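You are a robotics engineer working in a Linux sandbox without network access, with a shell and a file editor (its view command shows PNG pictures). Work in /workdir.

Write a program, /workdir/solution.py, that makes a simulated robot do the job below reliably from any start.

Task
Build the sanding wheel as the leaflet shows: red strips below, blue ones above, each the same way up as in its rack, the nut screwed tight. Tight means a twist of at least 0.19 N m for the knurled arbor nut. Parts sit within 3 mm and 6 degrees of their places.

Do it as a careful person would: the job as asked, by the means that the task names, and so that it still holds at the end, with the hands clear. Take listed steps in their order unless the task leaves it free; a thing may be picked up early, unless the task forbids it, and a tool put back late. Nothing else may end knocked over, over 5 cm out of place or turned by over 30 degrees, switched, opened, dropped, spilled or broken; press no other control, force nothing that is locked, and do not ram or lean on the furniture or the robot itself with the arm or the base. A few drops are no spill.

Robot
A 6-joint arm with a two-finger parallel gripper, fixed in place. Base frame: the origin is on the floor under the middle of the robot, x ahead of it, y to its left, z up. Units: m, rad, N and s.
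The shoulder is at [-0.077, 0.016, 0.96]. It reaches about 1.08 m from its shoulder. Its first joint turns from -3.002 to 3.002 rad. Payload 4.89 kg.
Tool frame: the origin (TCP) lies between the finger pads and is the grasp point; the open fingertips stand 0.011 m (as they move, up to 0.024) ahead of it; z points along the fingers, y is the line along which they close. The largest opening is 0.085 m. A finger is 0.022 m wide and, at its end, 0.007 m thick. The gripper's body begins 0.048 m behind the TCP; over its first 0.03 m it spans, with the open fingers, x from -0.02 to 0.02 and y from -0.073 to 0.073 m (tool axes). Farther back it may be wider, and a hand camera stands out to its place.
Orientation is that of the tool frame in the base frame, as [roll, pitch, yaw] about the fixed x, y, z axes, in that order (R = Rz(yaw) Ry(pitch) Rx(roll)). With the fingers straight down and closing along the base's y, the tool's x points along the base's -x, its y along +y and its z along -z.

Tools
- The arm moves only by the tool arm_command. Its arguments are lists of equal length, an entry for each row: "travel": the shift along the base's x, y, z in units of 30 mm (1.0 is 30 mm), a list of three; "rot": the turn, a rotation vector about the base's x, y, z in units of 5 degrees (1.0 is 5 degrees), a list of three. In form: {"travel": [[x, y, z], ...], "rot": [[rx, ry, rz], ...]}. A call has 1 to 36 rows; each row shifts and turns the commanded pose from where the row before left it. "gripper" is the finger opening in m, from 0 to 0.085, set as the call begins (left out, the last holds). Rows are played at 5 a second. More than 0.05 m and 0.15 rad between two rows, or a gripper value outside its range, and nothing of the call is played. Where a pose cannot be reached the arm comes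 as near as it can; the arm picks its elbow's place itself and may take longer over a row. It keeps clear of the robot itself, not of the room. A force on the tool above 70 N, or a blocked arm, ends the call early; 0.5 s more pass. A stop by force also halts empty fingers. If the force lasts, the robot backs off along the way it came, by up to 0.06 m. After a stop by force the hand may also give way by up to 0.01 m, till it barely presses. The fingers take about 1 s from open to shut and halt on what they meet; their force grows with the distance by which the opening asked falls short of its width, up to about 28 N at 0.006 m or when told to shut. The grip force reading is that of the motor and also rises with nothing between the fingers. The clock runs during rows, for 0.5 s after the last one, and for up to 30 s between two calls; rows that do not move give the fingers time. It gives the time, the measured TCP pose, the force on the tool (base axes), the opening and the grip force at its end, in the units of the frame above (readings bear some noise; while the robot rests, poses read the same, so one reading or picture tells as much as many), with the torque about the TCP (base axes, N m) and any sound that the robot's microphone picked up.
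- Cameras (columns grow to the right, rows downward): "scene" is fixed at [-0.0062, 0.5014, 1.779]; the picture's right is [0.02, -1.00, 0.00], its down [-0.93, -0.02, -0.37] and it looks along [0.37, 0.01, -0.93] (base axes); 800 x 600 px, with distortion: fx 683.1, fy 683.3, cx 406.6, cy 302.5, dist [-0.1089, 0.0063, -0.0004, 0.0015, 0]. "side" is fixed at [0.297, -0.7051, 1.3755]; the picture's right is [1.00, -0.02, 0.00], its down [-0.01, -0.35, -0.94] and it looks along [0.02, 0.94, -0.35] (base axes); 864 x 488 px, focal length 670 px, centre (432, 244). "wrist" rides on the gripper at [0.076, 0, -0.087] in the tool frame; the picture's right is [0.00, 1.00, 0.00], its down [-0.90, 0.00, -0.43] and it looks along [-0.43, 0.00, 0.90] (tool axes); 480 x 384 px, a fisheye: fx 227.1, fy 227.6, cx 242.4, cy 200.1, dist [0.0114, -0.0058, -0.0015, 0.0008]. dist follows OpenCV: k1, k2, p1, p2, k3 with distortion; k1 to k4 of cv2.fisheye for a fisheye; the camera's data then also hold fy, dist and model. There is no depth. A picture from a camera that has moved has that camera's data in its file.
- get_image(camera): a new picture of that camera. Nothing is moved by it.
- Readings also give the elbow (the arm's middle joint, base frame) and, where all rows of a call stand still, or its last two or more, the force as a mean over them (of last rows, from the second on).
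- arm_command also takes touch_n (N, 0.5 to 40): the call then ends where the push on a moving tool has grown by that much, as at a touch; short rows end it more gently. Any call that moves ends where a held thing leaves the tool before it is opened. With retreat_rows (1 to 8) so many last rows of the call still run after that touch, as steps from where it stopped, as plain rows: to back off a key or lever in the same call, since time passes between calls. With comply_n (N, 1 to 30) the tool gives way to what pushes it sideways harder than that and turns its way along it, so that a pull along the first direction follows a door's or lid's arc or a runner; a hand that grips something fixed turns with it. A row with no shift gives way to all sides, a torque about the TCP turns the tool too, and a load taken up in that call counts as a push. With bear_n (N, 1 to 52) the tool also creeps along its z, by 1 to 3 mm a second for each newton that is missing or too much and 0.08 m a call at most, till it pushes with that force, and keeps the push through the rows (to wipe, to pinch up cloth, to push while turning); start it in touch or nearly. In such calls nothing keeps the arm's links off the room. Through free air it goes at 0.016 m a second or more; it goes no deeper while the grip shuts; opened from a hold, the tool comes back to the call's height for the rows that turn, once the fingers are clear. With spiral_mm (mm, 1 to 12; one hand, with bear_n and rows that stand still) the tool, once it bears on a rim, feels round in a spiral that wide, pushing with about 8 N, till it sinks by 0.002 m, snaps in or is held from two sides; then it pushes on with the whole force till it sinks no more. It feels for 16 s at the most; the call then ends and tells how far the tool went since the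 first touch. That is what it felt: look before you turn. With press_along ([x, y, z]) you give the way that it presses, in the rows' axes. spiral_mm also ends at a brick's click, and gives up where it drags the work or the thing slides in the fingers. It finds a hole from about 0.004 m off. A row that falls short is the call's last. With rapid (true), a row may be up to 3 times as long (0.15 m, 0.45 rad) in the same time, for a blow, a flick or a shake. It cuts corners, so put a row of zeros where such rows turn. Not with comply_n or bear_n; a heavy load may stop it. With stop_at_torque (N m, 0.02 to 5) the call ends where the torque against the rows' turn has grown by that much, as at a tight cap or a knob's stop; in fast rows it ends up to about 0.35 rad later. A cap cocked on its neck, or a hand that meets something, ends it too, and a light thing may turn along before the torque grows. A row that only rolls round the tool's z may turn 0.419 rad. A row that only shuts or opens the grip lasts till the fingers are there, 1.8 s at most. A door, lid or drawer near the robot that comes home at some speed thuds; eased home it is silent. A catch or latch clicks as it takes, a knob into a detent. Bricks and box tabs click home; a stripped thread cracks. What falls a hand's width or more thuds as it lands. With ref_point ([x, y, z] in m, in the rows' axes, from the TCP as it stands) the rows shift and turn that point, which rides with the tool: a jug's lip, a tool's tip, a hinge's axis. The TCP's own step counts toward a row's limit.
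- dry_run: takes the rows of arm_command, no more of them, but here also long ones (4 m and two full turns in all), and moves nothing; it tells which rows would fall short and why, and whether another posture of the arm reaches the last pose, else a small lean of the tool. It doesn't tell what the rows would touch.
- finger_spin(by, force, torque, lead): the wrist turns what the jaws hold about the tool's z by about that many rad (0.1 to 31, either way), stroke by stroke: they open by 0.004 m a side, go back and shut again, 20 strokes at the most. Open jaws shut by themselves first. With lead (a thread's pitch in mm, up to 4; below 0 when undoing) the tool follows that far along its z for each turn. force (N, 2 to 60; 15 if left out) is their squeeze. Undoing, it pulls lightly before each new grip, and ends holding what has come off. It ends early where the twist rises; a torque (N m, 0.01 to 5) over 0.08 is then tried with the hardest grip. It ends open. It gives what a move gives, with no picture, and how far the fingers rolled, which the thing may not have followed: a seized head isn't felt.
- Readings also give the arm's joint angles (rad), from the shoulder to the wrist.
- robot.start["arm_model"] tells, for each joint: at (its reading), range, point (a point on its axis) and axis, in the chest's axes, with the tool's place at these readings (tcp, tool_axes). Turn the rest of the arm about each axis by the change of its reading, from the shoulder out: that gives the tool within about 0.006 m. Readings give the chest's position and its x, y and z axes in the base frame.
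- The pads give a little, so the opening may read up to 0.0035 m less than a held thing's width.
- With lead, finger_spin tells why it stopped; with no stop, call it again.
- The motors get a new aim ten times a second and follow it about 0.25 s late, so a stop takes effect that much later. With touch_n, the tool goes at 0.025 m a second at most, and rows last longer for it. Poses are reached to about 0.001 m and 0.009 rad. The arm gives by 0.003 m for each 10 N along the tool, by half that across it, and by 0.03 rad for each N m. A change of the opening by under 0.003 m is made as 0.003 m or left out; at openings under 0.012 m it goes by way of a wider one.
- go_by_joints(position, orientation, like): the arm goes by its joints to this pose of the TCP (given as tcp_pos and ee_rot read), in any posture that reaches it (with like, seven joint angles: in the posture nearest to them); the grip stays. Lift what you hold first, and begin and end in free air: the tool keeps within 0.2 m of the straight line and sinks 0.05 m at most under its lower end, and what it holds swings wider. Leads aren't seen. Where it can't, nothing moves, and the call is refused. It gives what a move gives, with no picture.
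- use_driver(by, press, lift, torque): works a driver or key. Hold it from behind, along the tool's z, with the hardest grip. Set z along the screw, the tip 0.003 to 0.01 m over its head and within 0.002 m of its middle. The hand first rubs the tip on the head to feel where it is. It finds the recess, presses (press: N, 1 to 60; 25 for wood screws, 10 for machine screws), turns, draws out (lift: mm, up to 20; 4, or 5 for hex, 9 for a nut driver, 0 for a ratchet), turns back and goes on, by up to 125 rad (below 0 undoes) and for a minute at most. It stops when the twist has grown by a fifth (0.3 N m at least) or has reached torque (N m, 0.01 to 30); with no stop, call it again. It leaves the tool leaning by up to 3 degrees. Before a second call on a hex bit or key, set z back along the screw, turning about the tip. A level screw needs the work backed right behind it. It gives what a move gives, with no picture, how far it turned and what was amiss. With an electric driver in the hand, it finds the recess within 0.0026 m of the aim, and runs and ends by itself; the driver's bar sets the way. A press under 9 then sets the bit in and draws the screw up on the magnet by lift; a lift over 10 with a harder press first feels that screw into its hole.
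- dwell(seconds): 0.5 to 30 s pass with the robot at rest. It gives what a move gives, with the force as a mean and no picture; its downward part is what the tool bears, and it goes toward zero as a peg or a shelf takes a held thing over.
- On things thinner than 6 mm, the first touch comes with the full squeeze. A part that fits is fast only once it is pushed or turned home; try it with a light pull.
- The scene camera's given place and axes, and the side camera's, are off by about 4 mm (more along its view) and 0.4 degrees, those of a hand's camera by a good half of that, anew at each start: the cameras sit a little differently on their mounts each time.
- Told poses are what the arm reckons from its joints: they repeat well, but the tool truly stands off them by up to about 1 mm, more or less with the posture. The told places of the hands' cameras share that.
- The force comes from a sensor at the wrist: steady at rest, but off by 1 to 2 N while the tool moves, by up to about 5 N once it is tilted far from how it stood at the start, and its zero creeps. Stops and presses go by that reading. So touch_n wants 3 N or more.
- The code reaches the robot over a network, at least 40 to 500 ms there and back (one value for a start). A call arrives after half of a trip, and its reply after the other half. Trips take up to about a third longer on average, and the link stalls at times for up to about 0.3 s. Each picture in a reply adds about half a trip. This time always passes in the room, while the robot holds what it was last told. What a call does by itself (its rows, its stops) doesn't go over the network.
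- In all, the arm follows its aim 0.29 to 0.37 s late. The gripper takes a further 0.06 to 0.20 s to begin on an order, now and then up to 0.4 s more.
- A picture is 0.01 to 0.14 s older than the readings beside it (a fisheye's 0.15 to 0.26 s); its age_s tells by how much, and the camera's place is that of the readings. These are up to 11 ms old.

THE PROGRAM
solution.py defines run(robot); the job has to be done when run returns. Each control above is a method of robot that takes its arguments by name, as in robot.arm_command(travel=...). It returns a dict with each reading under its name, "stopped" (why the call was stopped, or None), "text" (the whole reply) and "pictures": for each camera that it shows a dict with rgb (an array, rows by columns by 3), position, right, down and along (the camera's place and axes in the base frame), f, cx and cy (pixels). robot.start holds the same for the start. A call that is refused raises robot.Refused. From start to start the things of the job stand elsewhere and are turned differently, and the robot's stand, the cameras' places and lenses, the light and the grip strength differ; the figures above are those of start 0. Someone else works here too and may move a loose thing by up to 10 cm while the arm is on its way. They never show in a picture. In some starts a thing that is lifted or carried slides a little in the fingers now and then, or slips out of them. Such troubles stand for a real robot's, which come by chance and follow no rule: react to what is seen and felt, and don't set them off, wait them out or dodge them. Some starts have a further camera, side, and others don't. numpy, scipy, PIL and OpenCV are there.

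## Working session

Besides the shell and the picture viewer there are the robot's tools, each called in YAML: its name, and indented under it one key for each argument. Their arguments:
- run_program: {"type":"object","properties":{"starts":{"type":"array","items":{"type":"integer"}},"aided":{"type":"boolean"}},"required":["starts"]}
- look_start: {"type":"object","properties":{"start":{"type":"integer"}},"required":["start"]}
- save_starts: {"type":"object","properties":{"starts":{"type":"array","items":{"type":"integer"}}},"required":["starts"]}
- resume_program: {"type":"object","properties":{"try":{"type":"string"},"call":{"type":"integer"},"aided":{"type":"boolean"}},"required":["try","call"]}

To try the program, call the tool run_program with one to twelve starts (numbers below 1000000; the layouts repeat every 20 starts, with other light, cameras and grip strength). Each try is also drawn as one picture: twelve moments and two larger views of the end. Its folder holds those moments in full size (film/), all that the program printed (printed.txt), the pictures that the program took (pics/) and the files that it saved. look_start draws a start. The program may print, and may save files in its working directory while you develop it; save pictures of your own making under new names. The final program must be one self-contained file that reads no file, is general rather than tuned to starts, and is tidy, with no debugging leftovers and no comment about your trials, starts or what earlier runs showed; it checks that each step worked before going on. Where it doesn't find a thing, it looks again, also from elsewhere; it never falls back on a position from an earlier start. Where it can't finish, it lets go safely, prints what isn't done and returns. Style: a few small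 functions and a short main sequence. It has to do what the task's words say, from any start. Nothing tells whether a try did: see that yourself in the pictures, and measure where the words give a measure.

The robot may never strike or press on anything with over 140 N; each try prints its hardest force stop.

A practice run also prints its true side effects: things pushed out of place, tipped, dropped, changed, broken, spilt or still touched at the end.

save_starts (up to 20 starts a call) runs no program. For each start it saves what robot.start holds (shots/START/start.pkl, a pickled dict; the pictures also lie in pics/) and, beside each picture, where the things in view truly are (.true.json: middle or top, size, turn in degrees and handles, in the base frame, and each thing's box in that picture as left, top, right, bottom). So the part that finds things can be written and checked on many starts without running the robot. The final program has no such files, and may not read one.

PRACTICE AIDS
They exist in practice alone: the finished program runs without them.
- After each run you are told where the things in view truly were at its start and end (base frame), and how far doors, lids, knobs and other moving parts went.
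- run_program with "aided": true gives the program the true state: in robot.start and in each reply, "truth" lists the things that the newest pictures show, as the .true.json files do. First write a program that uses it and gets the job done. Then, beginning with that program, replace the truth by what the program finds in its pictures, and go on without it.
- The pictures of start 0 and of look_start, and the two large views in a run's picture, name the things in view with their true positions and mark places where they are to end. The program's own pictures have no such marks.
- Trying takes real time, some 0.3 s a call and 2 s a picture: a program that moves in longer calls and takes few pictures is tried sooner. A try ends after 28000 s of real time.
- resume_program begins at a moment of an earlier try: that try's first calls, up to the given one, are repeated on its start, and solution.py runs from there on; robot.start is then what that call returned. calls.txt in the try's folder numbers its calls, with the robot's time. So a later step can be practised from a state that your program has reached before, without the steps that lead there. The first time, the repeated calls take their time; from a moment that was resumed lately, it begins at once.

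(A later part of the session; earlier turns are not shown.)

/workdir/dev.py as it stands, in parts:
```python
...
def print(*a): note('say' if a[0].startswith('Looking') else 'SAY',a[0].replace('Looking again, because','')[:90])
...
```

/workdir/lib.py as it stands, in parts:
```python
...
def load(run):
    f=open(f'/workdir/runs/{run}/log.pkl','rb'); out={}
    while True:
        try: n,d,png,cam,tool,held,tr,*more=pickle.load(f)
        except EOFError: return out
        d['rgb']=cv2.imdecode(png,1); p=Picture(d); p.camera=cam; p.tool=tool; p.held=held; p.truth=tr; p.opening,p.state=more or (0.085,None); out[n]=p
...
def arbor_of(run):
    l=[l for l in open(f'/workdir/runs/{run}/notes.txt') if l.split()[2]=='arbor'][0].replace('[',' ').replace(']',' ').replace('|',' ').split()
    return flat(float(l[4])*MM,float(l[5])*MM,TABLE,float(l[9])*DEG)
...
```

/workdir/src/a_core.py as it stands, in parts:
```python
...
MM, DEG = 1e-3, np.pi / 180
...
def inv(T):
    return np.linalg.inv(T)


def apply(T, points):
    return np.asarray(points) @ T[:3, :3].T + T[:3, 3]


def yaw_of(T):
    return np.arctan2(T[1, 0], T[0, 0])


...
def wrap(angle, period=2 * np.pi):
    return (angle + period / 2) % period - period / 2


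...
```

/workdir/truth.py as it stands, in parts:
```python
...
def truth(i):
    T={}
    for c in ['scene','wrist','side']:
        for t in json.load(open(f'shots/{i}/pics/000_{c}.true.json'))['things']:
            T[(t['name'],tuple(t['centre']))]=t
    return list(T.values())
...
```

```bash
cd /workdir && cat vw.py; cat lib.py; ls runs/036_start130 runs/036_start130/film; cat src/a_match.py
```

```text
# usage: vw.py run n[:x0,y0,size] ...
import sys
exec(open('/workdir/lib.py').read())
L=load(sys.argv[1]); ims=[]
for a in sys.argv[2:]:
    n,*box=a.split(':'); p=L[int(n)]; im=p.data['rgb']
    x,y,s=map(int,box[0].split(',')) if box else (0,0,im.shape[1])
    k=600/s; im=cv2.resize(im[y:y+int(s*.8),x:x+s],None,fx=k,fy=k,interpolation=cv2.INTER_CUBIC); o=np.zeros((480,600,3),np.uint8); im=im[:480,:600]; o[:im.shape[0],:im.shape[1]]=im
    if p.held and box and p.data.get('model')=='fisheye':
        T=p.tool@p.held[1]
        for _,e in OUTLINE[p.held[0]](apply(inv(T),p.camera[:3,3])):
            for u in p.project(apply(T,e[:,:3])): cv2.circle(o,tuple(np.int32((u+.5-(x,y))*k)),1,(0,255,0),-1)
    cv2.putText(o,n,(5,20),0,.7,(0,255,0),2); ims.append(o)
c=3 if len(ims)>4 else 2
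while len(ims)%c: ims.append(0*ims[0])
cv2.imwrite('/workdir/v/a.png',np.vstack([np.hstack(ims[i:i+c]) for i in range(0,len(ims),c)])[...,::-1])
import glob,pickle,warnings; warnings.simplefilter("ignore")
exec(''.join(open(f).read() for f in sorted(glob.glob('/workdir/src/[a-z]_*.py'))))
def _fmt(v):
    if isinstance(v,np.ndarray) and v.shape==(4,4):
        return '[%.1f %.1f %.1f | %.1f %.1f %.1f]'%(*(v[:3,3]/MM),*Rotation.from_matrix(v[:3,:3]).as_euler('xyz',degrees=True))
    if isinstance(v,np.ndarray): return str(np.round(v,2).tolist())
    if isinstance(v,(float,np.floating)): return '%.3f'%v
    return str(v)
def note(*a): print(*map(_fmt,a))
def load(run):
    f=open(f'/workdir/runs/{run}/log.pkl','rb'); out={}
    while True:
        try: n,d,png,cam,tool,held,tr,*more=pickle.load(f)
        except EOFError: return out
        d['rgb']=cv2.imdecode(png,1); p=Picture(d); p.camera=cam; p.tool=tool; p.held=held; p.truth=tr; p.opening,p.state=more or (0.085,None); out[n]=p
import time
def arbor_of(run):
    l=[l for l in open(f'/workdir/runs/{run}/notes.txt') if l.split()[2]=='arbor'][0].replace('[',' ').replace(']',' ').replace('|',' ').split()
    return flat(float(l[4])*MM,float(l[5])*MM,TABLE,float(l[9])*DEG)
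def bench_of(run,L):
    b=Bench(arbor_of(run)); b.pictures=[L[8],L[9],L[10]]; b.read_layout(); return b

def set_state(b,p):
    b.built=p.state[0]; b.loose=[Thing(*t) for t in p.state[1]]; return b
runs/036_start130:
calls.txt
film
film.png
log.pkl
notes.txt
pics
printed.txt
solution.py

runs/036_start130/film:
00_0s.png
01_41s.png
02_82s.png
03_107s.png
04_154s.png
05_226s.png
06_320s.png
07_439s.png
08_613s.png
09_725s.png
10_885s.png
11_1026s.png


# ---------------------------------------------------------------- matching the faces of the parts

def size_of(kind):
    length, width = (2 * RADIUS[kind],) * 2 if kind in RADIUS else (STRIP_LENGTH[kind], STRIP_WIDTH)
    return np.array([length, width, NUT_HEAD if kind == "nut" else HEIGHT[kind]])


def middle_of(kind):
    return pose((STRIP_LENGTH.get(kind, 0) / 2, 0, -size_of(kind)[2] / 2))


def tumbled(kind, T, angle):
    return T @ middle_of(kind) @ pose(turn=(0, angle, 0)) @ inv(middle_of(kind))


def settled(kind, T):
    """The thing at this pose, taken as level if it nearly is; discs and hubs are the same either way up."""
    if kind in REVERSIBLE and T[2, 2] < 0:
        T = tumbled(kind, T, np.pi)
    if T[2, 2] > np.cos(7 * DEG):
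        T = flat(*(T @ middle_of(kind))[:3, 3], yaw_of(T)) @ inv(middle_of(kind))
    return Thing(kind, T)


def points_of(thing):
    """Points round the top and the bottom of a thing."""
    if thing.kind in RADIUS:
        top = arc(RADIUS[thing.kind] / MM, 0, 16, -np.pi / 16, 31 * np.pi / 16)[:, :3]
    else:
        top = np.array([(x, y, 0) for x in np.linspace(0, STRIP_LENGTH[thing.kind], 4) for y in (-4 * MM, 4 * MM)])
    return apply(thing.pose, np.vstack([top, top - (0, 0, HEIGHT[thing.kind])]))


@functools.cache
def rests(kind):
    """The ways in which a part can lie on the level z = 0, the nearest to upright first."""
    turns = [(0, 0, 0), (90, 0, 0), (-90, 0, 0), (0, -90, 0), (0, 90, 0), (180, 0, 0)]
    turns = {"disc": turns[::5], "hub": turns[::5] + turns[1:3], "nut": turns[:3] + turns[5:]}.get(kind, turns)
    poses = [pose(turn=np.multiply(turn, DEG)) @ inv(middle_of(kind)) for turn in turns]
    return [raised(T, -points_of(Thing(kind, T))[:, 2].min()) for T in poses]


@functools.cache
def skin(kind):
    """Points on a part's faces, from its middle; their normals times their areas; which of them are not bristles."""
    cells, size = np.arange(1, 61)[:, None] * (0.8192, 0.6710, 0.5497) % 1 - 0.5, size_of(kind)
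    if kind in RADIUS:
        ways = np.array([unit(2 * np.pi * share) for share in cells[:, 0]])
        faces = [(ways * np.sqrt(0.56 + 0.88 * cells[:, 1:2]) / 2 + (0, 0, side / 2), 0 * ways + (0, 0, 0.7 * side))
                 for side in (-1, 1)] + [(ways / 2 + cells * (0, 0, 1), np.pi * ways)]
    else:
        faces = [(np.where(normal, normal / 2, cells), 0 * cells + normal) for normal in np.vstack([np.eye(3), -np.eye(3)])]
    points, normals = (np.vstack(column) for column in zip(*faces))
    body = ((points[:, 0] + 0.5) * size[0] < SPINE) | (normals[:, 1] < 0) | (kind in RADIUS)
    plain = body | (points[:, 1] > -0.25)  # the edge of the backing blurs into the bristles
    return (points * size)[plain], (normals * size.prod() / size / len(cells))[plain], body[plain]


def evidence(picture, kind, table):
    """For each pixel, up to 1: how much it looks like bristles, and like the body of this kind of part."""
    r, g, b = np.moveaxis(np.log(cv2.GaussianBlur(picture.rgb, (0, 0), 0.7) / table + 0.05), -1, 0)
    redder, yellower = r - g, g - b
    bristles = np.min([yellower - 0.15, 0.43 * yellower - 0.065 * g - redder, redder + 0.05, 0.25 - g], axis=0) / 0.035
    if kind in RADIUS:
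        body = np.minimum(g / 0.08 - 2.5 if kind == "disc" else -g / 0.15 - 2.3, 3 - np.hypot(redder, yellower) / 0.06)
    else:
        body = (redder - 0.4 * yellower - 0.3 if kind == "red" else -yellower - 0.15) / 0.08
    return np.clip(np.dstack([bristles, body]), -0.7, 1).astype(np.float32)


def agreement(picture, maps, kind, middles):
    """For each pose of the part's middle: the solid angle that looks like it less that which does not; and its whole.

    maps: the evidence, and how far the sight is free. What is hidden counts a little against the pose.
    """
    points, areas, body = skin(kind)
    turns = np.swapaxes(middles[:, :3, :3], 1, 2)
    points = points @ turns + middles[:, None, :3, 3]
    rays = picture.camera[:3, 3] - points
    distances, seen = np.linalg.norm(rays, axis=2), cv2.remap(maps, np.float32(picture.project(points)), None, cv2.INTER_LINEAR)
    hidden = distances > seen[..., 2] + 0.004
    angles = np.maximum((areas @ turns * rays).sum(2), 0) / distances ** 3 * np.where(hidden, 0.1, 1)
    return np.array([(angles * np.where(hidden, -0.5, np.where(body, seen[..., 1], seen[..., 0]))).sum(1), angles.sum(1)])


def match(views, kind, guesses, spread, count=300, rounds=9):
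    """Tries poses round the guesses, ever nearer to the best ones, against views of (picture, maps).

    spread: mm along and degrees about the base axes. Returns the pose, its agreement (up to 1) and its score.
    """
    random, middles = np.random.default_rng(0), np.array(guesses) @ middle_of(kind)
    for k in range(rounds):
        steps = random.normal(size=(count, 6)) * spread * np.repeat([MM, DEG], 3) * 0.68 ** k
        trials = random.choice(middles, count)
        trials[:, :3, :3] = Rotation.from_rotvec(steps[:, 3:]).as_matrix() @ trials[:, :3, :3]
        trials[:, :3, 3] += steps[:, :3]
        trials[:, 2, 3] = np.maximum(trials[:, 2, 3], TABLE - (trials[:, 2, :3] @ skin(kind)[0].T).min(1))
        middles = np.vstack([middles, trials])
        score, whole = sum(agreement(picture, maps, kind, middles) for picture, maps in views)
        best = np.argsort(-score)[:count // 20]
        middles = middles[best]
    return middles[0] @ inv(middle_of(kind)), score[best[0]] / (whole[best[0]] + 1e-9), score[best[0]]


def circles(T, radii, count=36):
    return np.stack([apply(T, arc(radius / MM, 0, count)[:, :3]) for radius in radii])


def on_circles(picture, layer, T, radii, count=36):
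    return np.nan_to_num(picture.sample(layer, picture.project(circles(T, radii, count))))


def neck_shade(picture, T):
    """How much darker than its spine the neck of a strip looks."""
    y = 4 * np.sign(apply(inv(T), picture.camera[:3, 3])[1])
    lines = np.stack([apply(T, line((x, y, -34), (x, y, 0), 12)[:, :3]) for x in (7.5, 14.5)])
    return np.clip(np.nan_to_num(np.diff(picture.sample("log", picture.project(lines)).mean((1, 2)))[0] / 60), -0.2, 0.2)


def white_mark(picture, T):
    """Above zero if the top of the nut shows its mark, below if it should but does not."""
    eye = apply(inv(T), picture.camera[:3, 3])
    spokes = on_circles(picture, "log", T, [0.009, 0.011, 0.013], 90)[..., 0].mean(0)
    return np.clip((spokes.max() - np.median(spokes)) / 60 - 0.45, -0.2, 0.2) * (eye[2] > 0.25 * np.linalg.norm(eye))


def hub_by_face(views, point):
    """The pose of a hub and how much of its face is seen; its silhouette hardly tells how it leans."""
    leans = [tilt * DEG * unit(way * DEG) for tilt, step in ((0, 360), (18, 60), (36, 36), (54, 30), (72, 30), (90, 24))
             for way in range(0, 360, step)]
    poses = [match(views, "hub", [pose(point, lean) @ inv(middle_of("hub"))], (9, 9, 6, 0, 0, 0), 100, 6)[0] for lean in leans]
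    guesses = [T @ flat(0, 0, 0, yaw * DEG) for T in poses for yaw in (0, 20, 40)]
    return best_of([picture for picture, _ in views], hub_outline, guesses, (5, 5, 5, 8, 8, 10), (7, 4, 2.5, 1.5))


def how_it_lies(views, kind, point):
    """The thing that lies near the point in any way, or None; to lie level is the likelier."""
    fits, yaws, pictures = [], np.arange(0, 360, 30) * DEG, [picture for picture, _ in views]
    for rest in rests(kind):
        for odds, z, spread in ((1.14, TABLE, (10, 10, 0, 0, 0, 15)), (1.07, point[2] - 0.01, (9, 9, 9, 0, 0, 15)),
                                (1, point[2] - 0.01, (9, 9, 9, 20, 20, 15))):
            T, share, score = match(views, kind, [flat(*point[:2], max(z, TABLE), yaw) @ rest for yaw in yaws], spread)
            fits.append((odds * score, share, T))
    _, share, T = max(fits, key=lambda entry: entry[0])
    note("fits", T, [round(1e3 * f[0]) for f in fits])  #dbg
    if kind == "hub" and share > 0:
        face, seen = hub_by_face(views, Thing(kind, T).middle)
        note("hub face", seen, face)  #dbg
        T = face if seen > 0.35 else T
    elif kind == "disc" and share > 0:
        note("disc share", share)  #dbg
        T, share, _ = fit(pictures, disc_outline, settled(kind, T).pose, (3, 3, 3, 6, 6, 0))
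    elif kind not in REVERSIBLE:
        telltale, step = (white_mark, 180) if kind == "nut" else (neck_shade, 90)
        fits = [match(views, kind, [tumbled(kind, T, a * DEG)], (1, 1, 0, 0, 0, 1), rounds=4) for a in range(0, 360, step)]
        note("necks", [(round(1e3 * f[2]), round(float(np.mean([telltale(p, f[0]) for p in pictures])), 2)) for f in fits])  #dbg
        T, share, _ = max(fits, key=lambda entry: entry[2] * (1 + np.mean([telltale(p, entry[0]) for p in pictures])))
    note("lies", kind, share, T)  #dbg
    return settled(kind, T) if share > 0.4 else None
```

```bash
cd /workdir && python3 vw.py 036_start130 65 66 69 93 97 98
```

```text
(no output)
```

View /workdir/v/a.png

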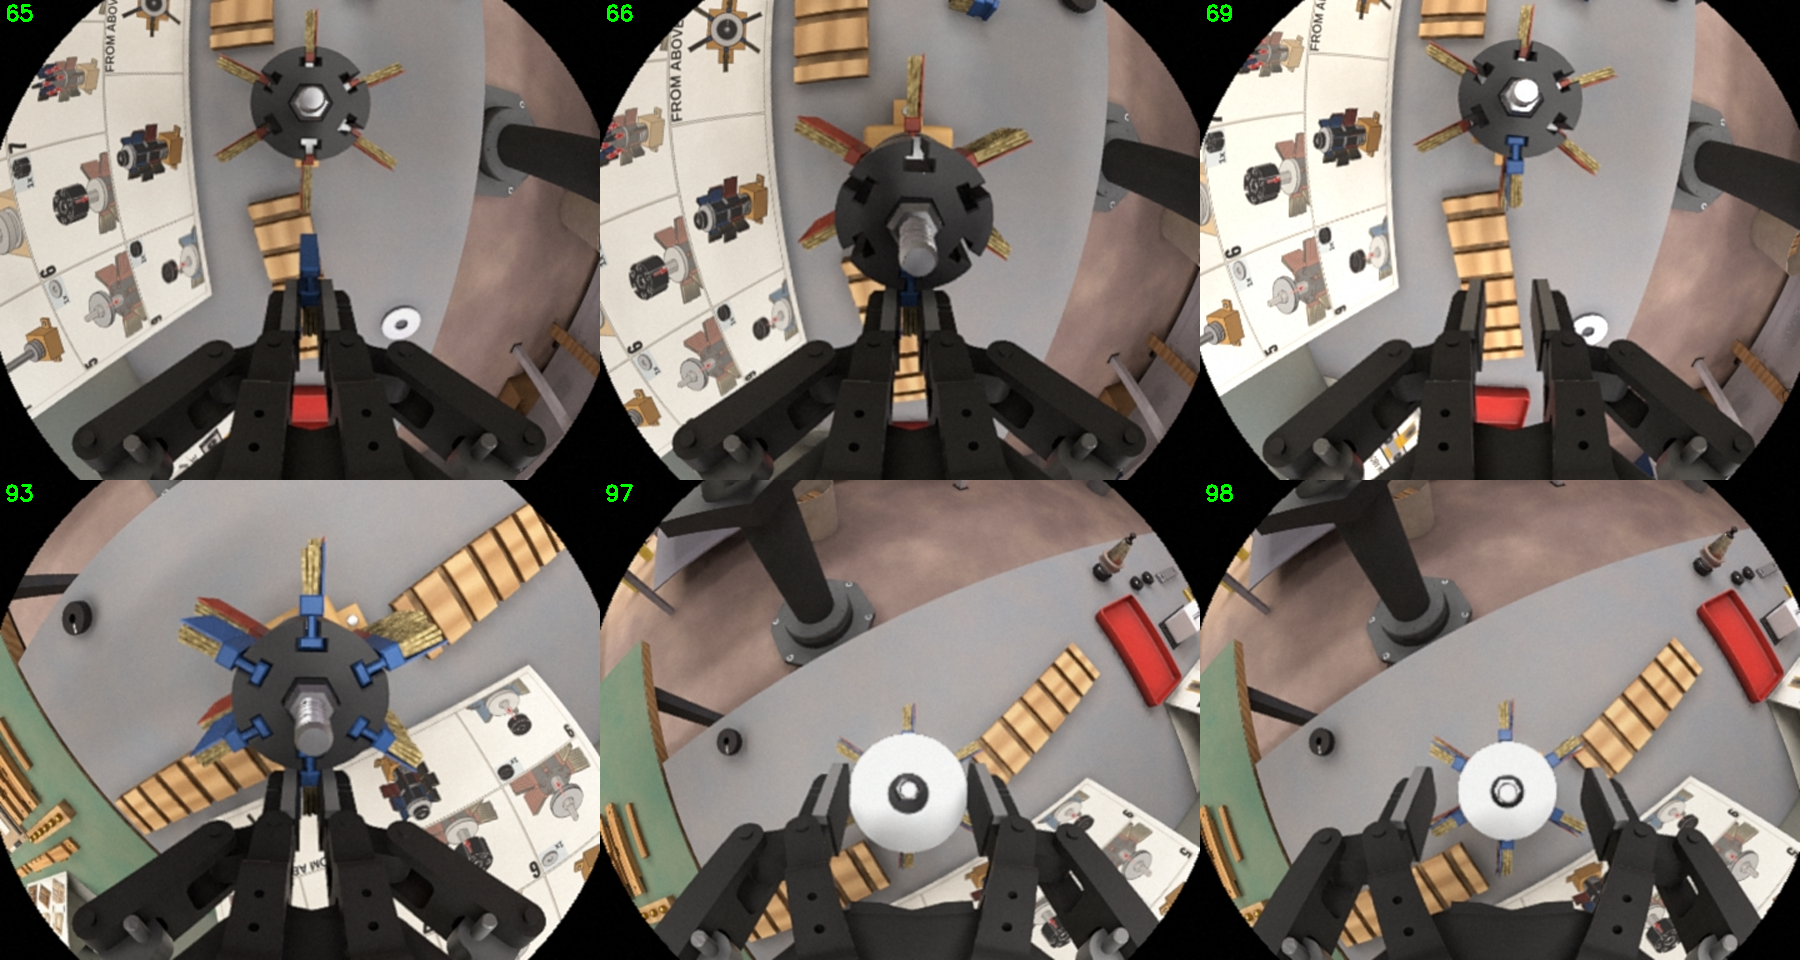

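```bash
cd /workdir && cat > t78.py <<'E'
exec(open('/workdir/lib.py').read())
import sys
run=sys.argv[1]; L=load(run); A=arbor_of(run); last=None
for n,p in L.items():
    if not int(sys.argv[3])<=n<=int(sys.argv[4]): continue
    s=[(t['name'][:14],np.round(apply(inv(A),t['centre'])*1e3,1).tolist(),round(wrap(t['yaw']*DEG-yaw_of(A))/DEG,1),t.get('tilt')) for t in p.truth or [] if any(k in t['name'] for k in sys.argv[2].split(',')) and t['centre'][2]>0.86 and np.hypot(*(t['centre'][:2]-A[:2,3]))<0.05]
    if s!=last:
        print(n)
        for e in s: print('   ',e)
    last=s
E
python3 t78.py 036_start130 short,hub,disc 92 110; python3 - <<'E'
exec(open('/workdir/lib.py').read())
L=load('036_start130'); print(L[98].truth[:3])
E
```

```text
92
    ('slotted hub', [-1.6, -0.8, 140.0], np.float64(120.2), 0)
    ('short sanding ', [-18.5, -32.0, 139.0], np.float64(-119.8), 2)
    ('short sanding ', [-37.0, -0.9, 139.0], np.float64(-179.8), 2)
    ('short sanding ', [17.6, -31.1, 139.0], np.float64(-58.8), 1)
    ('short sanding ', [34.4, 0.0, 139.0], np.float64(1.2), 2)
    ('short sanding ', [-20.1, 30.3, 139.0], np.float64(121.2), 2)
93
    ('slotted hub', [-0.9, -1.5, 140.0], np.float64(120.2), 0)
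    ('short sanding ', [-18.5, -32.0, 139.0], np.float64(-119.8), 2)
    ('short sanding ', [-36.3, -1.6, 139.0], np.float64(-179.8), 2)
    ('short sanding ', [17.6, -32.5, 139.0], np.float64(-59.8), 2)
    ('short sanding ', [35.1, -0.7, 139.0], np.float64(0.2), 1)
    ('short sanding ', [-19.4, 29.6, 139.0], np.float64(120.2), 2)
97
    ('flange disc', [0.5, -0.1, 203.0], np.float64(-39.8), 0)
    ('slotted hub', [-0.9, -1.5, 140.0], np.float64(120.2), 0)
    ('short sanding ', [-18.5, -32.0, 139.0], np.float64(-119.8), 2)
    ('short sanding ', [-36.3, -1.6, 139.0], np.float64(-179.8), 2)
    ('short sanding ', [17.6, -32.5, 139.0], np.float64(-59.8), 2)
    ('short sanding ', [35.1, -0.7, 139.0], np.float64(0.2), 1)
    ('short sanding ', [-19.4, 29.6, 139.0], np.float64(120.2), 2)
98
    ('flange disc', [-0.9, -0.1, 162.0], np.float64(-44.8), 0)
    ('slotted hub', [-1.6, -0.8, 140.0], np.float64(121.2), 0)
    ('short sanding ', [-17.8, -32.7, 139.0], np.float64(-117.8), 2)
    ('short sanding ', [-37.0, -2.3, 139.0], np.float64(-172.8), 0)
    ('short sanding ', [17.6, -31.1, 139.0], np.float64(-58.8), 2)
    ('short sanding ', [34.4, 0.0, 139.0], np.float64(1.2), 2)
    ('short sanding ', [-20.1, 30.3, 139.0], np.float64(121.2), 2)
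[{'name': 'flange disc', 'centre': [0.552, 0.537, 0.858], 'size': [0.056, 0.056, 0.008], 'yaw': 70.0, 'tilt': 0, 'foot_top_z': [0.854, 0.862]}, {'name': 'flange disc', 'centre': [0.552, 0.538, 0.902], 'size': [0.056, 0.056, 0.008], 'yaw': -90.0, 'tilt': 0, 'foot_top_z': [0.898, 0.906]}, {'name': 'flange disc', 'centre': [0.552, 0.537, 0.814], 'size': [0.056, 0.056, 0.008], 'yaw': -80.0, 'tilt': 0, 'foot_top_z': [0.81, 0.818]}]
```

```bash
cd /workdir && cat > t79.py <<'E'
import re,glob,sys,numpy as np
tot=0;sp=0
for f in sorted(glob.glob('runs/03[3-9]_*/notes.txt')+glob.glob('runs/04*/notes.txt')):
    if len(sys.argv)>1 and not any(a in f for a in sys.argv[1:]): continue
    L=[l.split(None,2)[2] for l in open(f) if len(l.split())>2]; out=[]
    for i,l in enumerate(L):
        if l.startswith('aim'):
            a=[float(v) for v in re.findall(r'-?\d+\.\d+',l)[:2]]
            j=i+1; s=None;low=None
            while j<len(L) and not L[j].startswith(('hub','say','aim','STEP','held')):
                if L[j].startswith('spiral'): s=[float(v) for v in re.findall(r'-?\d+\.\d+',L[j])[:3]]
                if L[j].startswith('lower'): low=[float(v) for v in re.findall(r'-?\d+\.\d+',L[j])[:3]]
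                j+=1
            tot+=1; sp+=s is not None
            out.append('%.1f,%.1f'%tuple(a)+('' if s is None else '>%s(%.1f,%.1f,%.0f)'%('L%.0f'%low[2] if low else '',*s)))
    print(f[5:17],' '.join(out))
print(tot,sp)
E
python3 t79.py
```

```text
033_start101 -0.5,0.1>(0.6,-0.6,-0) -0.3,-0.6>(0.8,0.9,0) 0.8,1.1 -0.0,0.6>L33(1.3,3.6,-2) 0.8,1.4>(-0.9,1.0,1) 0.1,1.1 -0.4,1.1 -0.2,1.2 0.4,0.8>(-0.7,0.8,-0) -1.0,1.1>(1.5,1.2,-0) -0.0,0.4 1.2,0.5
033_start102 0.7,-0.7>(0.6,0.5,-1) 1.0,0.1>L33(-0.1,0.5,-2) 0.4,-0.4 -0.1,0.6>(-1.5,0.2,-1) -0.4,0.3>L34(-0.9,-0.1,-2) -0.7,0.1>(-2.0,-0.3,-1) -0.3,0.5>(-2.6,0.9,-1) -1.0,0.3 -1.5,0.1 -0.8,0.4 -2.1,-0.2 -1.5,-0.8>(0.2,-0.4,-1)
033_start103 -0.1,0.1>(0.7,0.9,-2) 0.3,0.5 -0.0,0.7 0.7,0.8>(-1.2,1.5,-1) -1.1,1.1
033_start105 -0.2,0.2 -0.1,0.0>(0.2,-4.0,-0) -0.1,-0.3 -0.8,-1.1>(1.0,-1.7,-1) 1.2,-1.2 1.1,-0.8 0.4,-1.6>(1.4,-2.3,-1) 1.6,-1.2 0.9,-1.2 1.0,-1.4 1.1,-1.1>(-0.6,-0.8,-0) 0.7,0.1
033_start107 -0.0,-0.6 0.3,-0.0>(2.2,0.2,-1) 0.4,0.8 0.7,-0.4>(3.4,0.3,-1) 1.0,-0.1 1.7,0.2 1.2,0.3 0.7,0.5 1.2,-0.2>(1.9,0.3,-1) 1.3,0.3>(-1.5,-0.6,-0) 0.0,-1.1>(0.8,-1.0,3) 0.7,-0.0
033_start108 -0.4,0.6>L32(-0.2,-1.4,-3) 0.4,-0.3>(-0.9,0.8,-0) -0.7,-0.3>(0.2,-0.2,-1) 0.2,0.2>(0.8,-0.2,0) 0.2,-0.4 0.2,-0.3>(1.8,0.1,-1) 0.6,-0.6>L34(2.8,0.3,-2) 1.0,-1.1 1.3,-0.6 1.3,0.3
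033_start109 0.0,-0.4 -0.4,-0.2>(-1.6,-0.4,-1) -0.6,-0.7 -0.5,0.2>(-1.9,-0.7,-1) -1.3,-0.7 -0.6,-0.7>(-1.5,-0.6,-1) -1.0,-0.8 -1.1,-0.5 -1.6,-1.1 -1.1,-0.5 -1.4,-1.4>(-1.7,-0.0,-1) -1.3,-1.1
033_start110 -0.7,-0.8 -0.7,-0.1 -0.1,-0.4>(-1.1,-0.7,-0) -0.4,0.3 -0.1,-0.1>(-1.5,-0.4,-1) -1.2,-0.5 -1.2,-1.3 -0.7,0.1 -1.1,-0.7 -0.5,-1.4 -1.4,-1.0>(0.4,-1.5,-1) -0.3,-0.7
033_start111 -0.8,-0.7>L13(-0.8,-0.5,6) 0.4,-0.1>L21(-0.0,-1.8,16) 0.4,-0.1 -0.5,-0.4 -0.2,-0.4>(0.5,-1.3,-0) -0.1,0.1>(1.7,-0.9,-1) 0.5,-0.3>L34(1.6,-1.0,-1) 0.9,-0.8 0.4,-1.3 1.4,-1.5 1.2,-1.4 1.5,-2.1 1.2,-1.3>(1.0,0.3,-1) 1.2,-0.1
033_start58/ 0.3,0.1 -0.7,-0.8 -0.6,0.5>(1.4,-0.8,-0) -0.1,0.3 -0.5,0.2>(1.9,-0.5,-1) 0.8,-0.4>(0.4,-0.7,-1) 1.2,-1.0>(2.7,1.0,1) 1.2,0.4>(2.4,0.2,-1) 1.5,-0.2>(0.9,-1.4,-1) 1.2,-1.0 1.7,-0.2>(0.2,-1.2,-1) 0.5,-0.9
034_start100 -0.3,-1.0>(-1.1,1.3,-1) -0.2,0.1>(-1.4,0.3,-1) -0.7,0.8>(-1.6,0.9,-0) -1.0,0.7 -1.0,0.2 -1.6,-0.0 -1.6,0.6 -0.6,0.2 -1.4,0.5 -1.1,0.3 -1.5,0.4 -0.3,0.3
034_start103 0.5,-0.2 0.6,0.4>(-1.2,3.0,-1) 0.3,0.8>(-1.4,1.5,-1) -0.5,0.6>(-2.4,2.6,-2) -0.9,1.3>L34(0.9,1.0,-1) -0.6,2.0>(-1.0,0.9,-1) -0.8,1.3 -0.5,1.7 -1.2,1.2 -1.2,0.8>(0.2,0.5,-0) -0.4,1.3>(-2.9,-0.3,-1) -1.6,1.6>(0.1,1.6,-0)
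034_start104 -0.9,-1.0>(0.8,-1.2,-1) -0.1,-0.2>(1.5,-0.3,-1) 0.6,0.4>(2.6,1.0,-1) 1.0,0.5>(1.3,0.1,-1) 0.8,0.3>(0.2,0.1,-1) 1.3,-0.6>(-0.2,0.3,-1) 1.7,0.3>(0.7,0.8,-1) 1.2,0.7>(3.2,2.1,-1) 1.5,0.8>(1.1,-1.3,0) 2.2,1.2>(1.1,0.6,-0) 2.3,0.7>(0.2,0.3,-0) 1.0,0.9>(-0.3,-0.3,-0)
034_start108 0.6,0.1 -0.1,0.3>(-0.4,-1.0,0) -1.0,0.7>(1.8,-1.8,-1) 0.6,-0.9>(1.3,-2.0,-1) 1.2,-0.6 0.9,-0.5>(1.9,0.6,-1) 1.1,-0.2 1.7,-0.4 1.4,-0.6>(0.2,-1.7,0) 1.4,-0.5 1.0,-0.7 0.2,-1.2
034_start112 0.3,0.3 0.5,0.5>(0.9,1.4,-0) 0.7,-0.1>(-1.2,1.2,8) 0.4,0.1>(-1.7,2.1,-0) 0.4,0.8 -0.8,1.5>(0.4,-0.5,-0) -0.2,0.7>(-1.2,-0.8,-1) -1.2,-0.3>(-2.1,0.1,-0) -1.2,0.1>(-0.8,2.8,0) -1.3,0.3>(-0.5,1.7,-0) -0.5,1.3 -0.7,0.4 -0.3,0.8
034_start113 -0.5,0.2 -0.2,0.1 -1.1,-0.4 0.2,-0.2>(-1.7,-1.0,-1) -0.9,0.1>(0.3,1.4,-1) -0.3,0.4 -1.2,0.3 -0.7,0.3 -1.0,0.0 -0.6,-0.5 -1.5,0.4 -0.5,0.1>L25(0.7,0.8,-9)
034_start115 
034_start116 0.6,-0.4>(0.3,0.6,-0) -0.3,-0.3>(-1.8,-0.3,-1) -0.3,0.2>(-2.2,-0.4,-1) -1.1,-0.0 -1.0,-1.1>(1.0,-1.6,-1) -0.7,-0.7 -0.0,-0.7>L29(-1.2,-1.4,-7) -1.7,0.2 -0.6,-0.5>(-2.1,-0.8,0) -0.8,-1.3 -1.0,-0.7 -1.1,-1.8
034_start117 0.9,-0.1 0.5,-0.3>(0.4,2.0,-1) 0.6,1.3>(-1.4,1.6,-1) -0.6,0.3>(-2.0,-0.3,-0) -0.3,1.2 -1.0,1.5 -0.3,0.4>(-1.9,0.7,-0) -1.4,0.2 -1.2,-0.2>(0.0,3.3,1) -1.0,1.6>(0.9,1.7,-1) -0.6,1.4 -0.9,0.7
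034_start119 -0.1,0.7 0.4,0.3>(-0.4,1.4,-1) 0.1,0.4>(-1.3,0.4,-1) -1.6,0.4 -0.9,0.7 -1.2,0.4 -0.3,-0.0>(-1.6,-0.4,-2) -0.8,0.1>(-2.1,0.2,-0) -2.0,-0.7>(-0.5,0.2,-0) -1.2,-0.2>(0.9,0.4,-1) -0.2,0.5>(-2.9,-0.3,-1) -1.6,-0.3>(0.2,1.4,-0)
035_start108 0.1,-0.3 0.2,-0.1>L34(0.4,-0.3,-1) -0.3,-0.4>(0.6,-1.0,-0) 0.5,-0.8 -0.4,-0.9 -0.3,-0.1>(1.2,-0.4,-0) 0.4,-0.5>(2.4,-0.4,-1) 0.8,-0.4>(0.7,-0.5,-1) -0.0,-0.5 0.1,-0.5 0.6,0.0 1.3,-0.6
035_start115 -0.5,-0.4 -0.6,-0.3>(-0.1,-0.4,-1) 1.2,-0.5 -0.0,0.1 -0.2,-0.8 0.2,-0.6 0.7,-1.5 0.2,0.6>(0.6,-0.1,-1) 1.6,-0.3>(0.1,-1.3,-0) 0.4,0.2 0.6,-0.4 0.5,-0.4
035_start120 -0.1,0.8>(0.4,-2.0,-1) 0.2,-1.0>(2.6,0.5,-1) 1.3,-0.8>(1.9,1.4,-2) 1.3,-0.6>(0.4,1.5,-1) 0.4,0.2 0.4,0.5>(-0.7,2.1,-0) 0.5,1.3>L33(0.4,3.4,-2) -0.6,1.9>(1.6,3.2,-1) 0.8,2.0 1.3,2.6>(-0.0,-0.3,-0) 1.2,0.9>(-1.0,0.7,-0)
035_start121 0.7,0.4 -0.1,-0.0 0.4,-0.2>(1.1,-0.8,-1) 1.6,1.0>(0.2,-0.3,-1) 0.4,-0.2 0.7,-0.3>(-0.8,-0.2,-0) -0.6,0.0 0.8,0.2 0.1,-0.7 -0.8,-0.4>(0.6,0.4,-1) 0.1,-0.6
035_start122 -0.6,-0.3 0.4,-0.0>(-0.7,0.4,0) -0.2,0.1>(1.2,-1.1,-0) -0.6,-0.1>(2.1,-1.4,-1) 0.1,-0.1 0.5,-0.1 -0.3,-0.9>(1.5,-0.9,0) 1.8,-0.8 1.2,-1.1 1.2,-0.8>(-1.1,-0.8,0) 0.2,-0.4>(1.8,-1.5,-1) 0.8,-1.5>(0.4,-1.4,0)
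035_start123 -0.6,0.1 0.5,-0.2>(0.1,-2.6,-1) 0.4,-0.8>(2.1,-0.2,-1) 0.8,0.1>(1.1,-2.1,-0) 0.9,-1.3>(-0.2,2.1,0) 0.9,0.5 0.9,-0.3 0.2,0.2>(0.8,-0.9,-2) 0.4,-0.6 -0.2,0.0 0.4,-0.4 1.7,-0.5
035_start124 0.8,-0.5 -0.0,-0.4>(0.1,0.8,-0) -0.0,-0.6>(-0.7,1.0,-1) -0.4,0.2>(-2.2,0.7,-0) -0.1,0.8 -0.2,-0.1 -0.1,0.3>(-1.8,0.1,0) -0.3,0.3>L33(-0.3,1.5,-2) -0.9,0.4>(-0.2,0.8,-0) -1.1,0.9>(-0.2,-0.0,-0) -0.6,1.0 -0.0,0.8
035_start125 -0.7,-0.6 -0.1,-0.4 0.2,0.7>(-0.0,-3.0,0) 0.2,-0.8 -0.6,-0.8 -0.8,-0.6>(1.1,-0.5,-1) 0.4,-1.3 0.2,-1.8 1.2,-1.8>(-0.4,-1.8,-0) 0.3,-0.9 0.1,-0.3 0.7,-1.6>(0.7,0.0,-0)
035_start126 -0.4,-0.3>(1.5,-0.8,-1) -0.4,-0.5>(0.5,1.4,-0) 0.5,0.5>(0.6,1.8,-1) 1.0,1.1>(-0.7,2.3,-1) 0.5,1.5 0.3,2.0>(-1.4,1.8,-1) 0.3,1.7 0.2,0.9>L33(-0.0,4.8,-1) 0.6,2.2 0.0,2.3>(0.4,2.5,-0) 0.7,1.9>(-1.1,1.6,-1) 0.2,2.9>(-0.3,0.5,-1)
035_start127 -0.1,0.2>(0.5,-0.2,-0) -0.6,-0.6>(0.9,-1.0,-2) 0.9,-0.4>(2.9,-1.4,-1) 1.2,-1.0>(2.5,-0.5,-0) 1.2,-0.8 1.3,-1.3 1.1,-1.6>(3.7,-0.6,-0) 2.3,-0.6 2.1,-0.8>(0.3,-0.9,0) 1.8,-1.0>(0.4,-1.2,-0) 1.0,-0.9>(3.2,1.3,-1) 2.1,-1.3>(1.3,-0.8,-1)
036_start120 -0.6,-0.4>(1.3,-0.2,-0) 0.1,-0.4>(2.0,1.0,-0) 0.9,-0.3>L34(1.6,0.5,-2) 0.5,1.1>(-0.8,3.1,-1) 0.7,2.0>(-0.2,2.1,0) 0.2,1.5 1.0,1.3 -0.9,1.2>(2.3,1.3,-2) 0.8,1.9>(1.8,2.2,-0) 1.9,1.7>(-0.0,1.1,1) 0.3,0.7 1.2,1.4>(-0.5,1.1,-1)
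036_start121 -0.6,0.1>(1.2,0.5,-0) -0.9,0.7>(1.2,0.9,-0) -0.5,0.3>(0.7,2.0,-1) 0.8,0.5 1.0,0.8>L16(0.0,0.7,-1) 0.3,1.1 0.2,0.5 0.7,0.5 0.3,0.9 0.8,0.6 1.3,0.8>(-0.4,0.1,-1) 0.2,-0.4
036_start128 -0.0,-0.7 -0.0,-0.1 -1.0,1.0>(-2.2,1.1,-0) -0.3,0.3>(-1.9,0.8,-1) -0.2,1.0>(-0.7,-0.7,1) -0.7,0.9>(-2.5,-0.3,-0) -0.5,0.5>(-2.0,-0.0,-1) -1.8,1.3 -2.4,0.1>(-1.7,2.0,0) -2.3,0.2>(0.6,0.3,-0) -0.8,1.4>(-1.8,0.1,-0) -1.5,0.5>(1.0,1.4,-1)
036_start129 0.1,1.1 -0.8,-0.1>(1.1,0.1,-0) 0.4,-0.1>(0.2,3.7,-1) 0.6,0.3 0.7,0.8 0.2,0.8 0.5,0.2>(-0.4,-0.3,-0) 0.4,0.8>(-0.6,0.2,-0) 0.2,0.2 -0.6,1.6>(0.9,1.5,0) 0.5,1.9 0.3,0.8
036_start130 -0.2,0.3>(-0.6,0.1,-0) 0.2,-0.6>(1.9,-0.2,-0) 0.6,0.3>(2.4,-2.3,-0) 0.6,-0.6>(2.6,1.1,-0) 1.4,-0.1>(0.3,-0.7,-0) 1.1,0.2 0.7,-0.0>L27(2.6,-0.6,-9) 2.2,-0.4>(3.1,-0.4,-1) 2.4,-0.0 2.8,-0.1>(-0.3,-2.3,-1) 1.6,-1.2>(2.8,1.4,-1) 2.7,-0.5>(-0.2,-0.6,-1)
036_start131 -0.3,-0.0 0.3,-0.5>(0.9,-0.4,-0) 0.3,-0.1>(1.7,0.7,-1) 0.5,0.7 1.5,0.1 1.1,0.6 0.9,1.1>L29(2.4,1.7,-7) 1.1,0.2 1.1,0.9>(1.3,-0.3,-1) 1.8,0.4>(0.7,0.8,-1) 1.0,0.4 1.7,0.8>(0.3,-1.2,-0)
412 215
```

```bash
cd /workdir && cat > t80.py <<'E'
exec(open('/workdir/lib.py').read())
import sys,collections
def truths(run):
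    f=open(f'/workdir/runs/{run}/log.pkl','rb'); out={}
    while True:
        try: n,d,png,cam,tool,held,tr,*more=pickle.load(f)
        except EOFError: return out
        out[n]=tr
C=collections.Counter(); D=collections.Counter()
for d in sorted(glob.glob('runs/03[0-9]_*')+glob.glob('runs/04*')):
    run=d[5:]
    if len(sys.argv)>1 and not any(a in run for a in sys.argv[1:]): continue
    try:
        if 'is built' not in open(d+'/notes.txt').read(): continue
        T=truths(run); A=arbor_of(run)
    except Exception as e: continue
    last={}
    for n in sorted(T)[-6:]:
        for t in T[n] or []:
            p=apply(inv(A),t['centre'])
            if np.hypot(*p[:2])<0.06 and p[2]>0.08 and ('strip' in t['name'] or 'hub' in t['name']):
                key=(t['name'][:5],int(p[2]>0.12),round(np.arctan2(p[1],p[0])/DEG/60)%6 if 'strip' in t['name'] else 0)
                last[key]=(wrap(t['yaw']*DEG-yaw_of(A),np.pi/3)/DEG,t['tilt'])
    if not last: continue
    s=''
    for lv in (0,1):
        h=last.get(('slott',lv,0),(np.nan,))[0]
        v=[x for k,x in sorted(last.items()) if k[1]==lv and k[0]!='slott']
        s+=' | hub %2.0f: '%h+' '.join('%2.0f'%x[0] for x in v)
        for x in v: C[abs(round(x[0]))]+=1; D[abs(round(x[0]-h)) if h==h else -1]+=1
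    print(run,s)
print(sorted(C.items()),sorted(D.items()))
E
python3 t80.py
```

```text
030_start42  | hub  0:  0  0  0  0  0  0 | hub  0:  0  0  0  0  0
030_start44  | hub -0:  0  0  0  0 -0 -0 | hub -1: -1 -1 -2 -1 -1
030_start49  | hub -2: -2 -2 -2 -2 -2 -2 | hub  1: -0  1  1  1  1
030_start55  | hub -1: -1 -1 -1 -1 -1 -1 | hub -2:  0 -2 -2 -2 -2
030_start56  | hub -0:  0  0  0  0 -0 -0 | hub -2: -1 -2 -2 -2 -1
030_start58  | hub -1: -1 -1 -1 -1 -1 -1 | hub  2:  2  2  2  2  2
030_start59  | hub  0:  0  0  0  0  0  0 | hub -1:  2 -2 -4 -3 -2
030_start70  | hub -5: -5 -5 -5 -5 -5 -5 | hub  1:  0  1  1 -0  1
030_start73  | hub -3: -3 -3 -3 -3 -3 -3 | hub -0: -0  2  2  2 -0
032_start104  | hub -0: -0 -0 -0 -0 -0 -0 | hub -0: -0 -0 -0 -0 -0
032_start106  | hub -1: -1 -1 -1 -1 -1 -1 | hub  1:  1  1  1  1  1
032_start114  | hub  1:  1  1  1  1  1  1 | hub -1:  1 -1 -1 -1 -1
032_start118  | hub -0: -0 -0 -0 -0 -0 -0 | hub -2: -2 -1 -1 -0 -1
032_start40  | hub  1:  1  1  1  1  1  1 | hub  0:  0  0  0 -0 -0
033_start101  | hub  1:  1  1  1  1  1  1 | hub  0:  0  0  0  0  0
033_start102  | hub -0: -0 -0 -0 -0 -0 -0 | hub -1: -2 -4 -3 -2 -1
033_start105  | hub  0:  0  0  0  0 -0 -0 | hub -1: -1 -1 -1 -1 -2
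033_start107  | hub  0:  0  0  0  0  0  0 | hub  0:  0  0  0  0  0
033_start109  | hub -1: -1 -1 -1 -1 -1 -1 | hub -1: -2 -2 -2 -2  2
033_start110  | hub -0: -0 -0 -0 -0 -0 -0 | hub -1: -1 -1 -2 -1 -2
033_start111  | hub  1:  1  1  1  1  1  1 | hub  0:  0  0 -1  0  0
033_start58  | hub -1: -1 -1 -1 -1 -1 -1 | hub  1:  1  0  0  0  0
034_start100  | hub -1: -1 -1 -1 -1 -1 -1 | hub  0:  0  0  0  0  0
034_start103  | hub  2:  2  2  2  2  2  2 | hub  1:  1  1  1  1  1
034_start104  | hub -1: -1 -1 -1 -1 -1 -1 | hub -0: -0 -0 -0 -0 -0
034_start108  | hub  0:  0  0  0  0  0  0 | hub -1: -1 -1  0 -1 -1
034_start112  | hub -2: -2 -2 -2 -2 -2 -2 | hub  1:  1  1  1  1  1
034_start113  | hub -0:  0  0  0  0 -0 -0 | hub  1:  0  1  1  1  1
034_start116  | hub -0:  0  0  0  0 -0 -0 | hub -1:  2  0 -1 -1 -1
034_start117  | hub -0: -0 -0 -0 -0 -0 -0 | hub  2:  2  2  3  4  3
034_start119  | hub  0:  0  0  0  0 -0 -0 | hub  0:  2  2  0 -0  1
035_start108  | hub  0:  0  0  0  0  0  0 | hub  1:  1  1  1  1  1
035_start115  | hub  1:  1  1  1  1  1  1 | hub -0: -0 -0 -0 -0 -2
035_start122  | hub -1: -1 -1 -1 -1 -1 -0 | hub -2: -2 -2 -3 -4 -3
035_start123  | hub  2:  2  2  2  2  2  2 | hub  0:  0  0  0  0  0
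035_start124  | hub -0: -0 -0 -0 -0 -0 -0 | hub -0: -0 -0 -0 -0 -0
035_start125  | hub -1: -1 -1 -1 -1 -1 -1 | hub -1: -1 -1 -1 -1 -1
035_start126  | hub  2:  2  2  2  2  2  2 | hub  2:  1  2  2  3  2
035_start127  | hub -1: -1 -1 -1 -1 -1 -1 | hub  0:  0  0  0 -0 -0
036_start120  | hub -0: -0 -0 -0 -0 -0 -0 | hub -0: -0 -0 -0 -0 -0
036_start121  | hub  1:  1  1  1  1  1  1 | hub -1: -1 -1 -1 -1 -1
036_start128  | hub  0:  0  0  0  0 -0 -0 | hub -0:  1  2  0 -0 -0
036_start129  | hub  0:  0  0  0  0  0  0 | hub  0:  0  0  0  0  0
036_start130  | hub -2: -2 -3 -2 -2 -2 -2 | hub  1:  1  1  7  2  1
036_start131  | hub -0: -0 -0 -0 -0 -0 -0 | hub -1: -1 -1 -1 -1 -1
[(0, 214), (1, 178), (2, 78), (3, 14), (4, 4), (5, 6), (7, 1)] [(0, 436), (1, 39), (2, 14), (3, 5), (6, 1)]
```

```bash
cd /workdir && python3 vw.py 036_start130 98:170,160,150 97:170,160,150 57:170,160,150 58:170,160,150; cat src/c_find.py
```

```text
# ---------------------------------------------------------------- finding things on the table

class TopView:
    """A picture laid onto level planes, on a grid round the origin of a frame."""

    def __init__(self, picture, frame, half_x=0.45, half_y=0.3, step=2 * MM):
        self.picture, self.frame, self.step = picture, frame, step
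        x, y = np.meshgrid(np.arange(-half_x, half_x, step), np.arange(-half_y, half_y, step))
        self.points = apply(frame, np.stack([x, y, 0 * x], -1))

    def at(self, layer, z):
        self.points[..., 2] = z
        return self.picture.sample(layer, self.picture.project(self.points))[..., 0]

    def correlate(self, view, samples, yaw=0.0):
        """Sums the view under samples (x, y, weight), laid at each cell in turn."""
        cells = np.round(apply(flat(0, 0, 0, yaw), samples * [1, 1, 0])[:, :2] / self.step).astype(int)
        size = np.abs(cells).max()
        kernel = np.zeros((2 * size + 1,) * 2, np.float32)
        np.add.at(kernel, (cells[:, 1] + size, cells[:, 0] + size), samples[:, 2])
        return cv2.filter2D(view, -1, kernel, borderType=cv2.BORDER_REPLICATE)

    def peaks(self, scores, z, yaws, least, count):
        """The best (score, pose) in a stack of score maps, one map for each yaw."""
        score = scores.max(0)
        tops = np.argwhere((score == ndimage.maximum_filter(score, int(0.04 / self.step) | 1)) & (score > least))
        tops = sorted(map(tuple, tops), key=lambda cell: -score[cell])[:count]
        return [(score[i, j], flat(*self.points[i, j, :2], z, yaw_of(self.frame) + yaws[np.argmax(scores[:, i, j])]))
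                for i, j in tops]

    def match(self, layer, parts, yaws, least, count=1, limits=(None, None)):
        """Looks for a pattern of (height, samples) parts; its poses are given at the first height."""
        views = [self.at(layer, z) for z, _ in parts]
        views = [np.clip(np.where(np.isnan(view), 0, view - np.nanmedian(view)), *limits) for view in views]
        scores = np.array([sum(self.correlate(view, samples, yaw) for view, (_, samples) in zip(views, parts))
                           for yaw in yaws])
        return [T for _, T in self.peaks(scores, parts[0][0], yaws, least, count)]

    def circles(self, z, radius, count):
        """(score, pose) of the places round which the edges at this height best follow a circle."""
        gy, gx = np.nan_to_num(np.gradient(cv2.GaussianBlur(self.at("log", z), (0, 0), 0.6)))
        norm, t = gx * gx + gy * gy + 1.5 ** 2, np.linspace(0, 2 * np.pi, 96, endpoint=False)
        score = sum(self.correlate(field / norm, np.column_stack([radius * np.cos(t), radius * np.sin(t), wave / len(t)]))
                    for field, wave in ((gx * gx - gy * gy, np.cos(2 * t)), (2 * gx * gy, np.sin(2 * t))))
        return self.peaks(score[None], z, [0], 0.5, count)


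def patch(x0, x1, y0, y1, weight):
    """Samples over a rectangle (mm) whose weights add up to weight."""
    x, y = np.meshgrid(np.linspace(x0, x1, int(x1 - x0) // 2 + 1), np.linspace(y0, y1, int(y1 - y0) // 2 + 1))
    return np.column_stack([x.ravel() * MM, y.ravel() * MM, np.full(x.size, weight / x.size)])


def find_arbor(picture, frame):
    """The arbor's pose with y away from the robot, or None."""
    top = patch(-30, 30, -30, 30, 1)
    top = top[np.hypot(top[:, 0], top[:, 1]) > 27 * MM]
    top[:, 2] = 0.7 / len(top)
    lugs = [patch(40, 52, -10, 10, 0.15), patch(-52, -40, -10, 10, 0.15)]
    gaps = [patch(x, x + 10, y, y + 12, -0.125) for x in (-52, 42) for y in (-30, 18)]
    pattern = [(TABLE + 0.042, top), (TABLE + 0.007, np.vstack(lugs + gaps)), (COLLAR, patch(-14, 14, -14, 14, -0.5))]
    guesses = TopView(picture, frame).match("yellow", pattern, np.arange(-90, 90, 10) * DEG, least=5, count=3)
    guesses = [flat(*T[:2, 3], TABLE, yaw_of(T)) for T in guesses]
    arbor, seen = best_of([picture], arbor_outline, guesses, (4, 4, 0, 0, 0, 6))
    return arbor if seen > 0.6 else None


def find_rack(pictures, arbor, colour):
    """The poses of the six strips that stand in a row, from the picture that shows them most from above."""
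    offsets, top = (np.arange(6) - 2.5) * RACK_PITCH, RACK_FLOOR + HEIGHT[colour]
    comb = np.vstack([patch(0, 18, y - 3, y + 3, 1 / 6) for y in offsets / MM]
                     + [patch(20, 34, y - 1, y + 3, -1 / 12) for y in offsets / MM]
                     + [patch(1, 17, y + 15, y + 23, -1 / 5) for y in offsets[:5] / MM])
    found = [(apart(rack, picture.camera), rack) for picture in pictures for rack in
             TopView(picture, arbor).match(colour, [(top, comb)], np.arange(44, 137, 1.5) * DEG, 12, limits=(0, 60))]
    return [min(found, key=lambda entry: entry[0])[1] @ flat(0, y, 0) for y in offsets] if found else []


def leaflet_outline(eye):
    """The leaflet's frame lies in the middle of its foot, y toward its back."""
    x, (y, z) = LEAFLET_WIDTH / 2 / MM, unit(LEAFLET_SLOPE)[:2] * LEAFLET_LENGTH / MM
    return [("log", np.vstack([line((-x, 0, 2), (x, 0, 2), 40), line((-x, 0, 2), (-x, y, z), 30),
                               line((x, 0, 2), (x, y, z), 30)]))]


def find_leaflet(picture, arbor):
    x = LEAFLET_WIDTH / 2 / MM
    pattern = [(TABLE, np.vstack([patch(-x, x, 2, 10, 1), patch(-x, x, -10, -2, -1)]))]
    for rise in (10, 40, 70, 100):
        y = rise / np.tan(LEAFLET_SLOPE)
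        sides = [patch(s * (x + d) - 4, s * (x + d) + 4, y - 4, y + 4, -np.sign(d) / 8) for s in (-1, 1) for d in (-6, 6)]
        pattern.append((TABLE + rise * MM, np.vstack(sides)))
    guesses = TopView(picture, arbor, step=3 * MM).match("log", pattern, np.arange(-24, 25, 2) * DEG, least=10,
                                                         limits=(-10, 40))
    leaflet, seen = best_of([picture], leaflet_outline, guesses, (8, 8, 0, 0, 0, 2), (4, 3, 2))
    return leaflet if seen > 0.4 else None


def find_tray(picture, arbor):
    """The least and greatest x and y, in the arbor's frame, of each wide red thing."""
    view = TopView(picture, arbor, half_x=0.6, step=4 * MM)
    blobs, count = ndimage.label(ndimage.binary_opening(view.at("red", TABLE + 0.02) > 40, iterations=8))
    areas = [apply(inv(arbor), view.points[blobs == k + 1]) for k in range(count)]
    return [np.column_stack([area.min(0) - 0.012, area.max(0) + 0.012])[:2].ravel() for area in areas]


def find_rings(picture, frame, half_x, half_y):
    """Discs, hubs and nuts that lie on the table, as (score, thing)."""
    view, found = TopView(picture, frame, half_x, half_y), []
    for kind, radius in RADIUS.items():
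        for roundness, T in view.circles(TABLE + HEIGHT[kind], radius, 8):
            shade = (np.median(on_circles(picture, "log", T, [0.5 * radius, 0.85 * radius]))
                     - np.median(on_circles(picture, "log", T, [radius + 0.012])))
            if (shade > -12) == (kind == "disc"):
                T, seen, _ = fit([picture], silhouette(kind), T, (4, 4, 0, 0, 0, 0), (5, 3, 1.5))
                found.append((roundness + seen, Thing(kind, T)))
    return [(score, thing) for score, thing in found if score > 1]


def refit(view, thing):
    """The exact pose of a thing that lies about where it is thought to, or None."""
    kind, T = thing.kind, thing.pose
    if not thing.upright:
        T, seen, _ = match([view], kind, [T], (2, 2, 0, 0, 0, 2))
        if kind == "hub":
            T = best_of(view[:1], hub_outline, [thing.pose, T], (3, 3, 1, 1, 1, 3))[0]
    elif kind in RADIUS:
        T = match([view], kind, [T], (4, 4, 0, 0, 0, 0))[0]
        guesses = [G @ flat(0, 0, 0, yaw * DEG) for G in (thing.pose, T) for yaw in range(0, 60 if kind == "hub" else 1, 15)]
        T, seen = best_of(view[:1], OUTLINE[kind], guesses, (5, 5, 0, 0, 0, 8 * (kind == "hub")), (7, 4, 2.5, 1.5))
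        seen *= kind != "nut" or white_mark(view[0], T) >= 0
    else:
        T, seen, _ = match([view], kind, [T], (5, 5, 0, 0, 0, 0))
        T = fit(view[:1], OUTLINE[kind], T, (2, 2, 0, 0, 0, 1), (3, 2, 1.5))[0]
    note("refit", kind, seen, inv(thing.pose) @ T)  #dbg
    return T if seen > 0.45 else None
```

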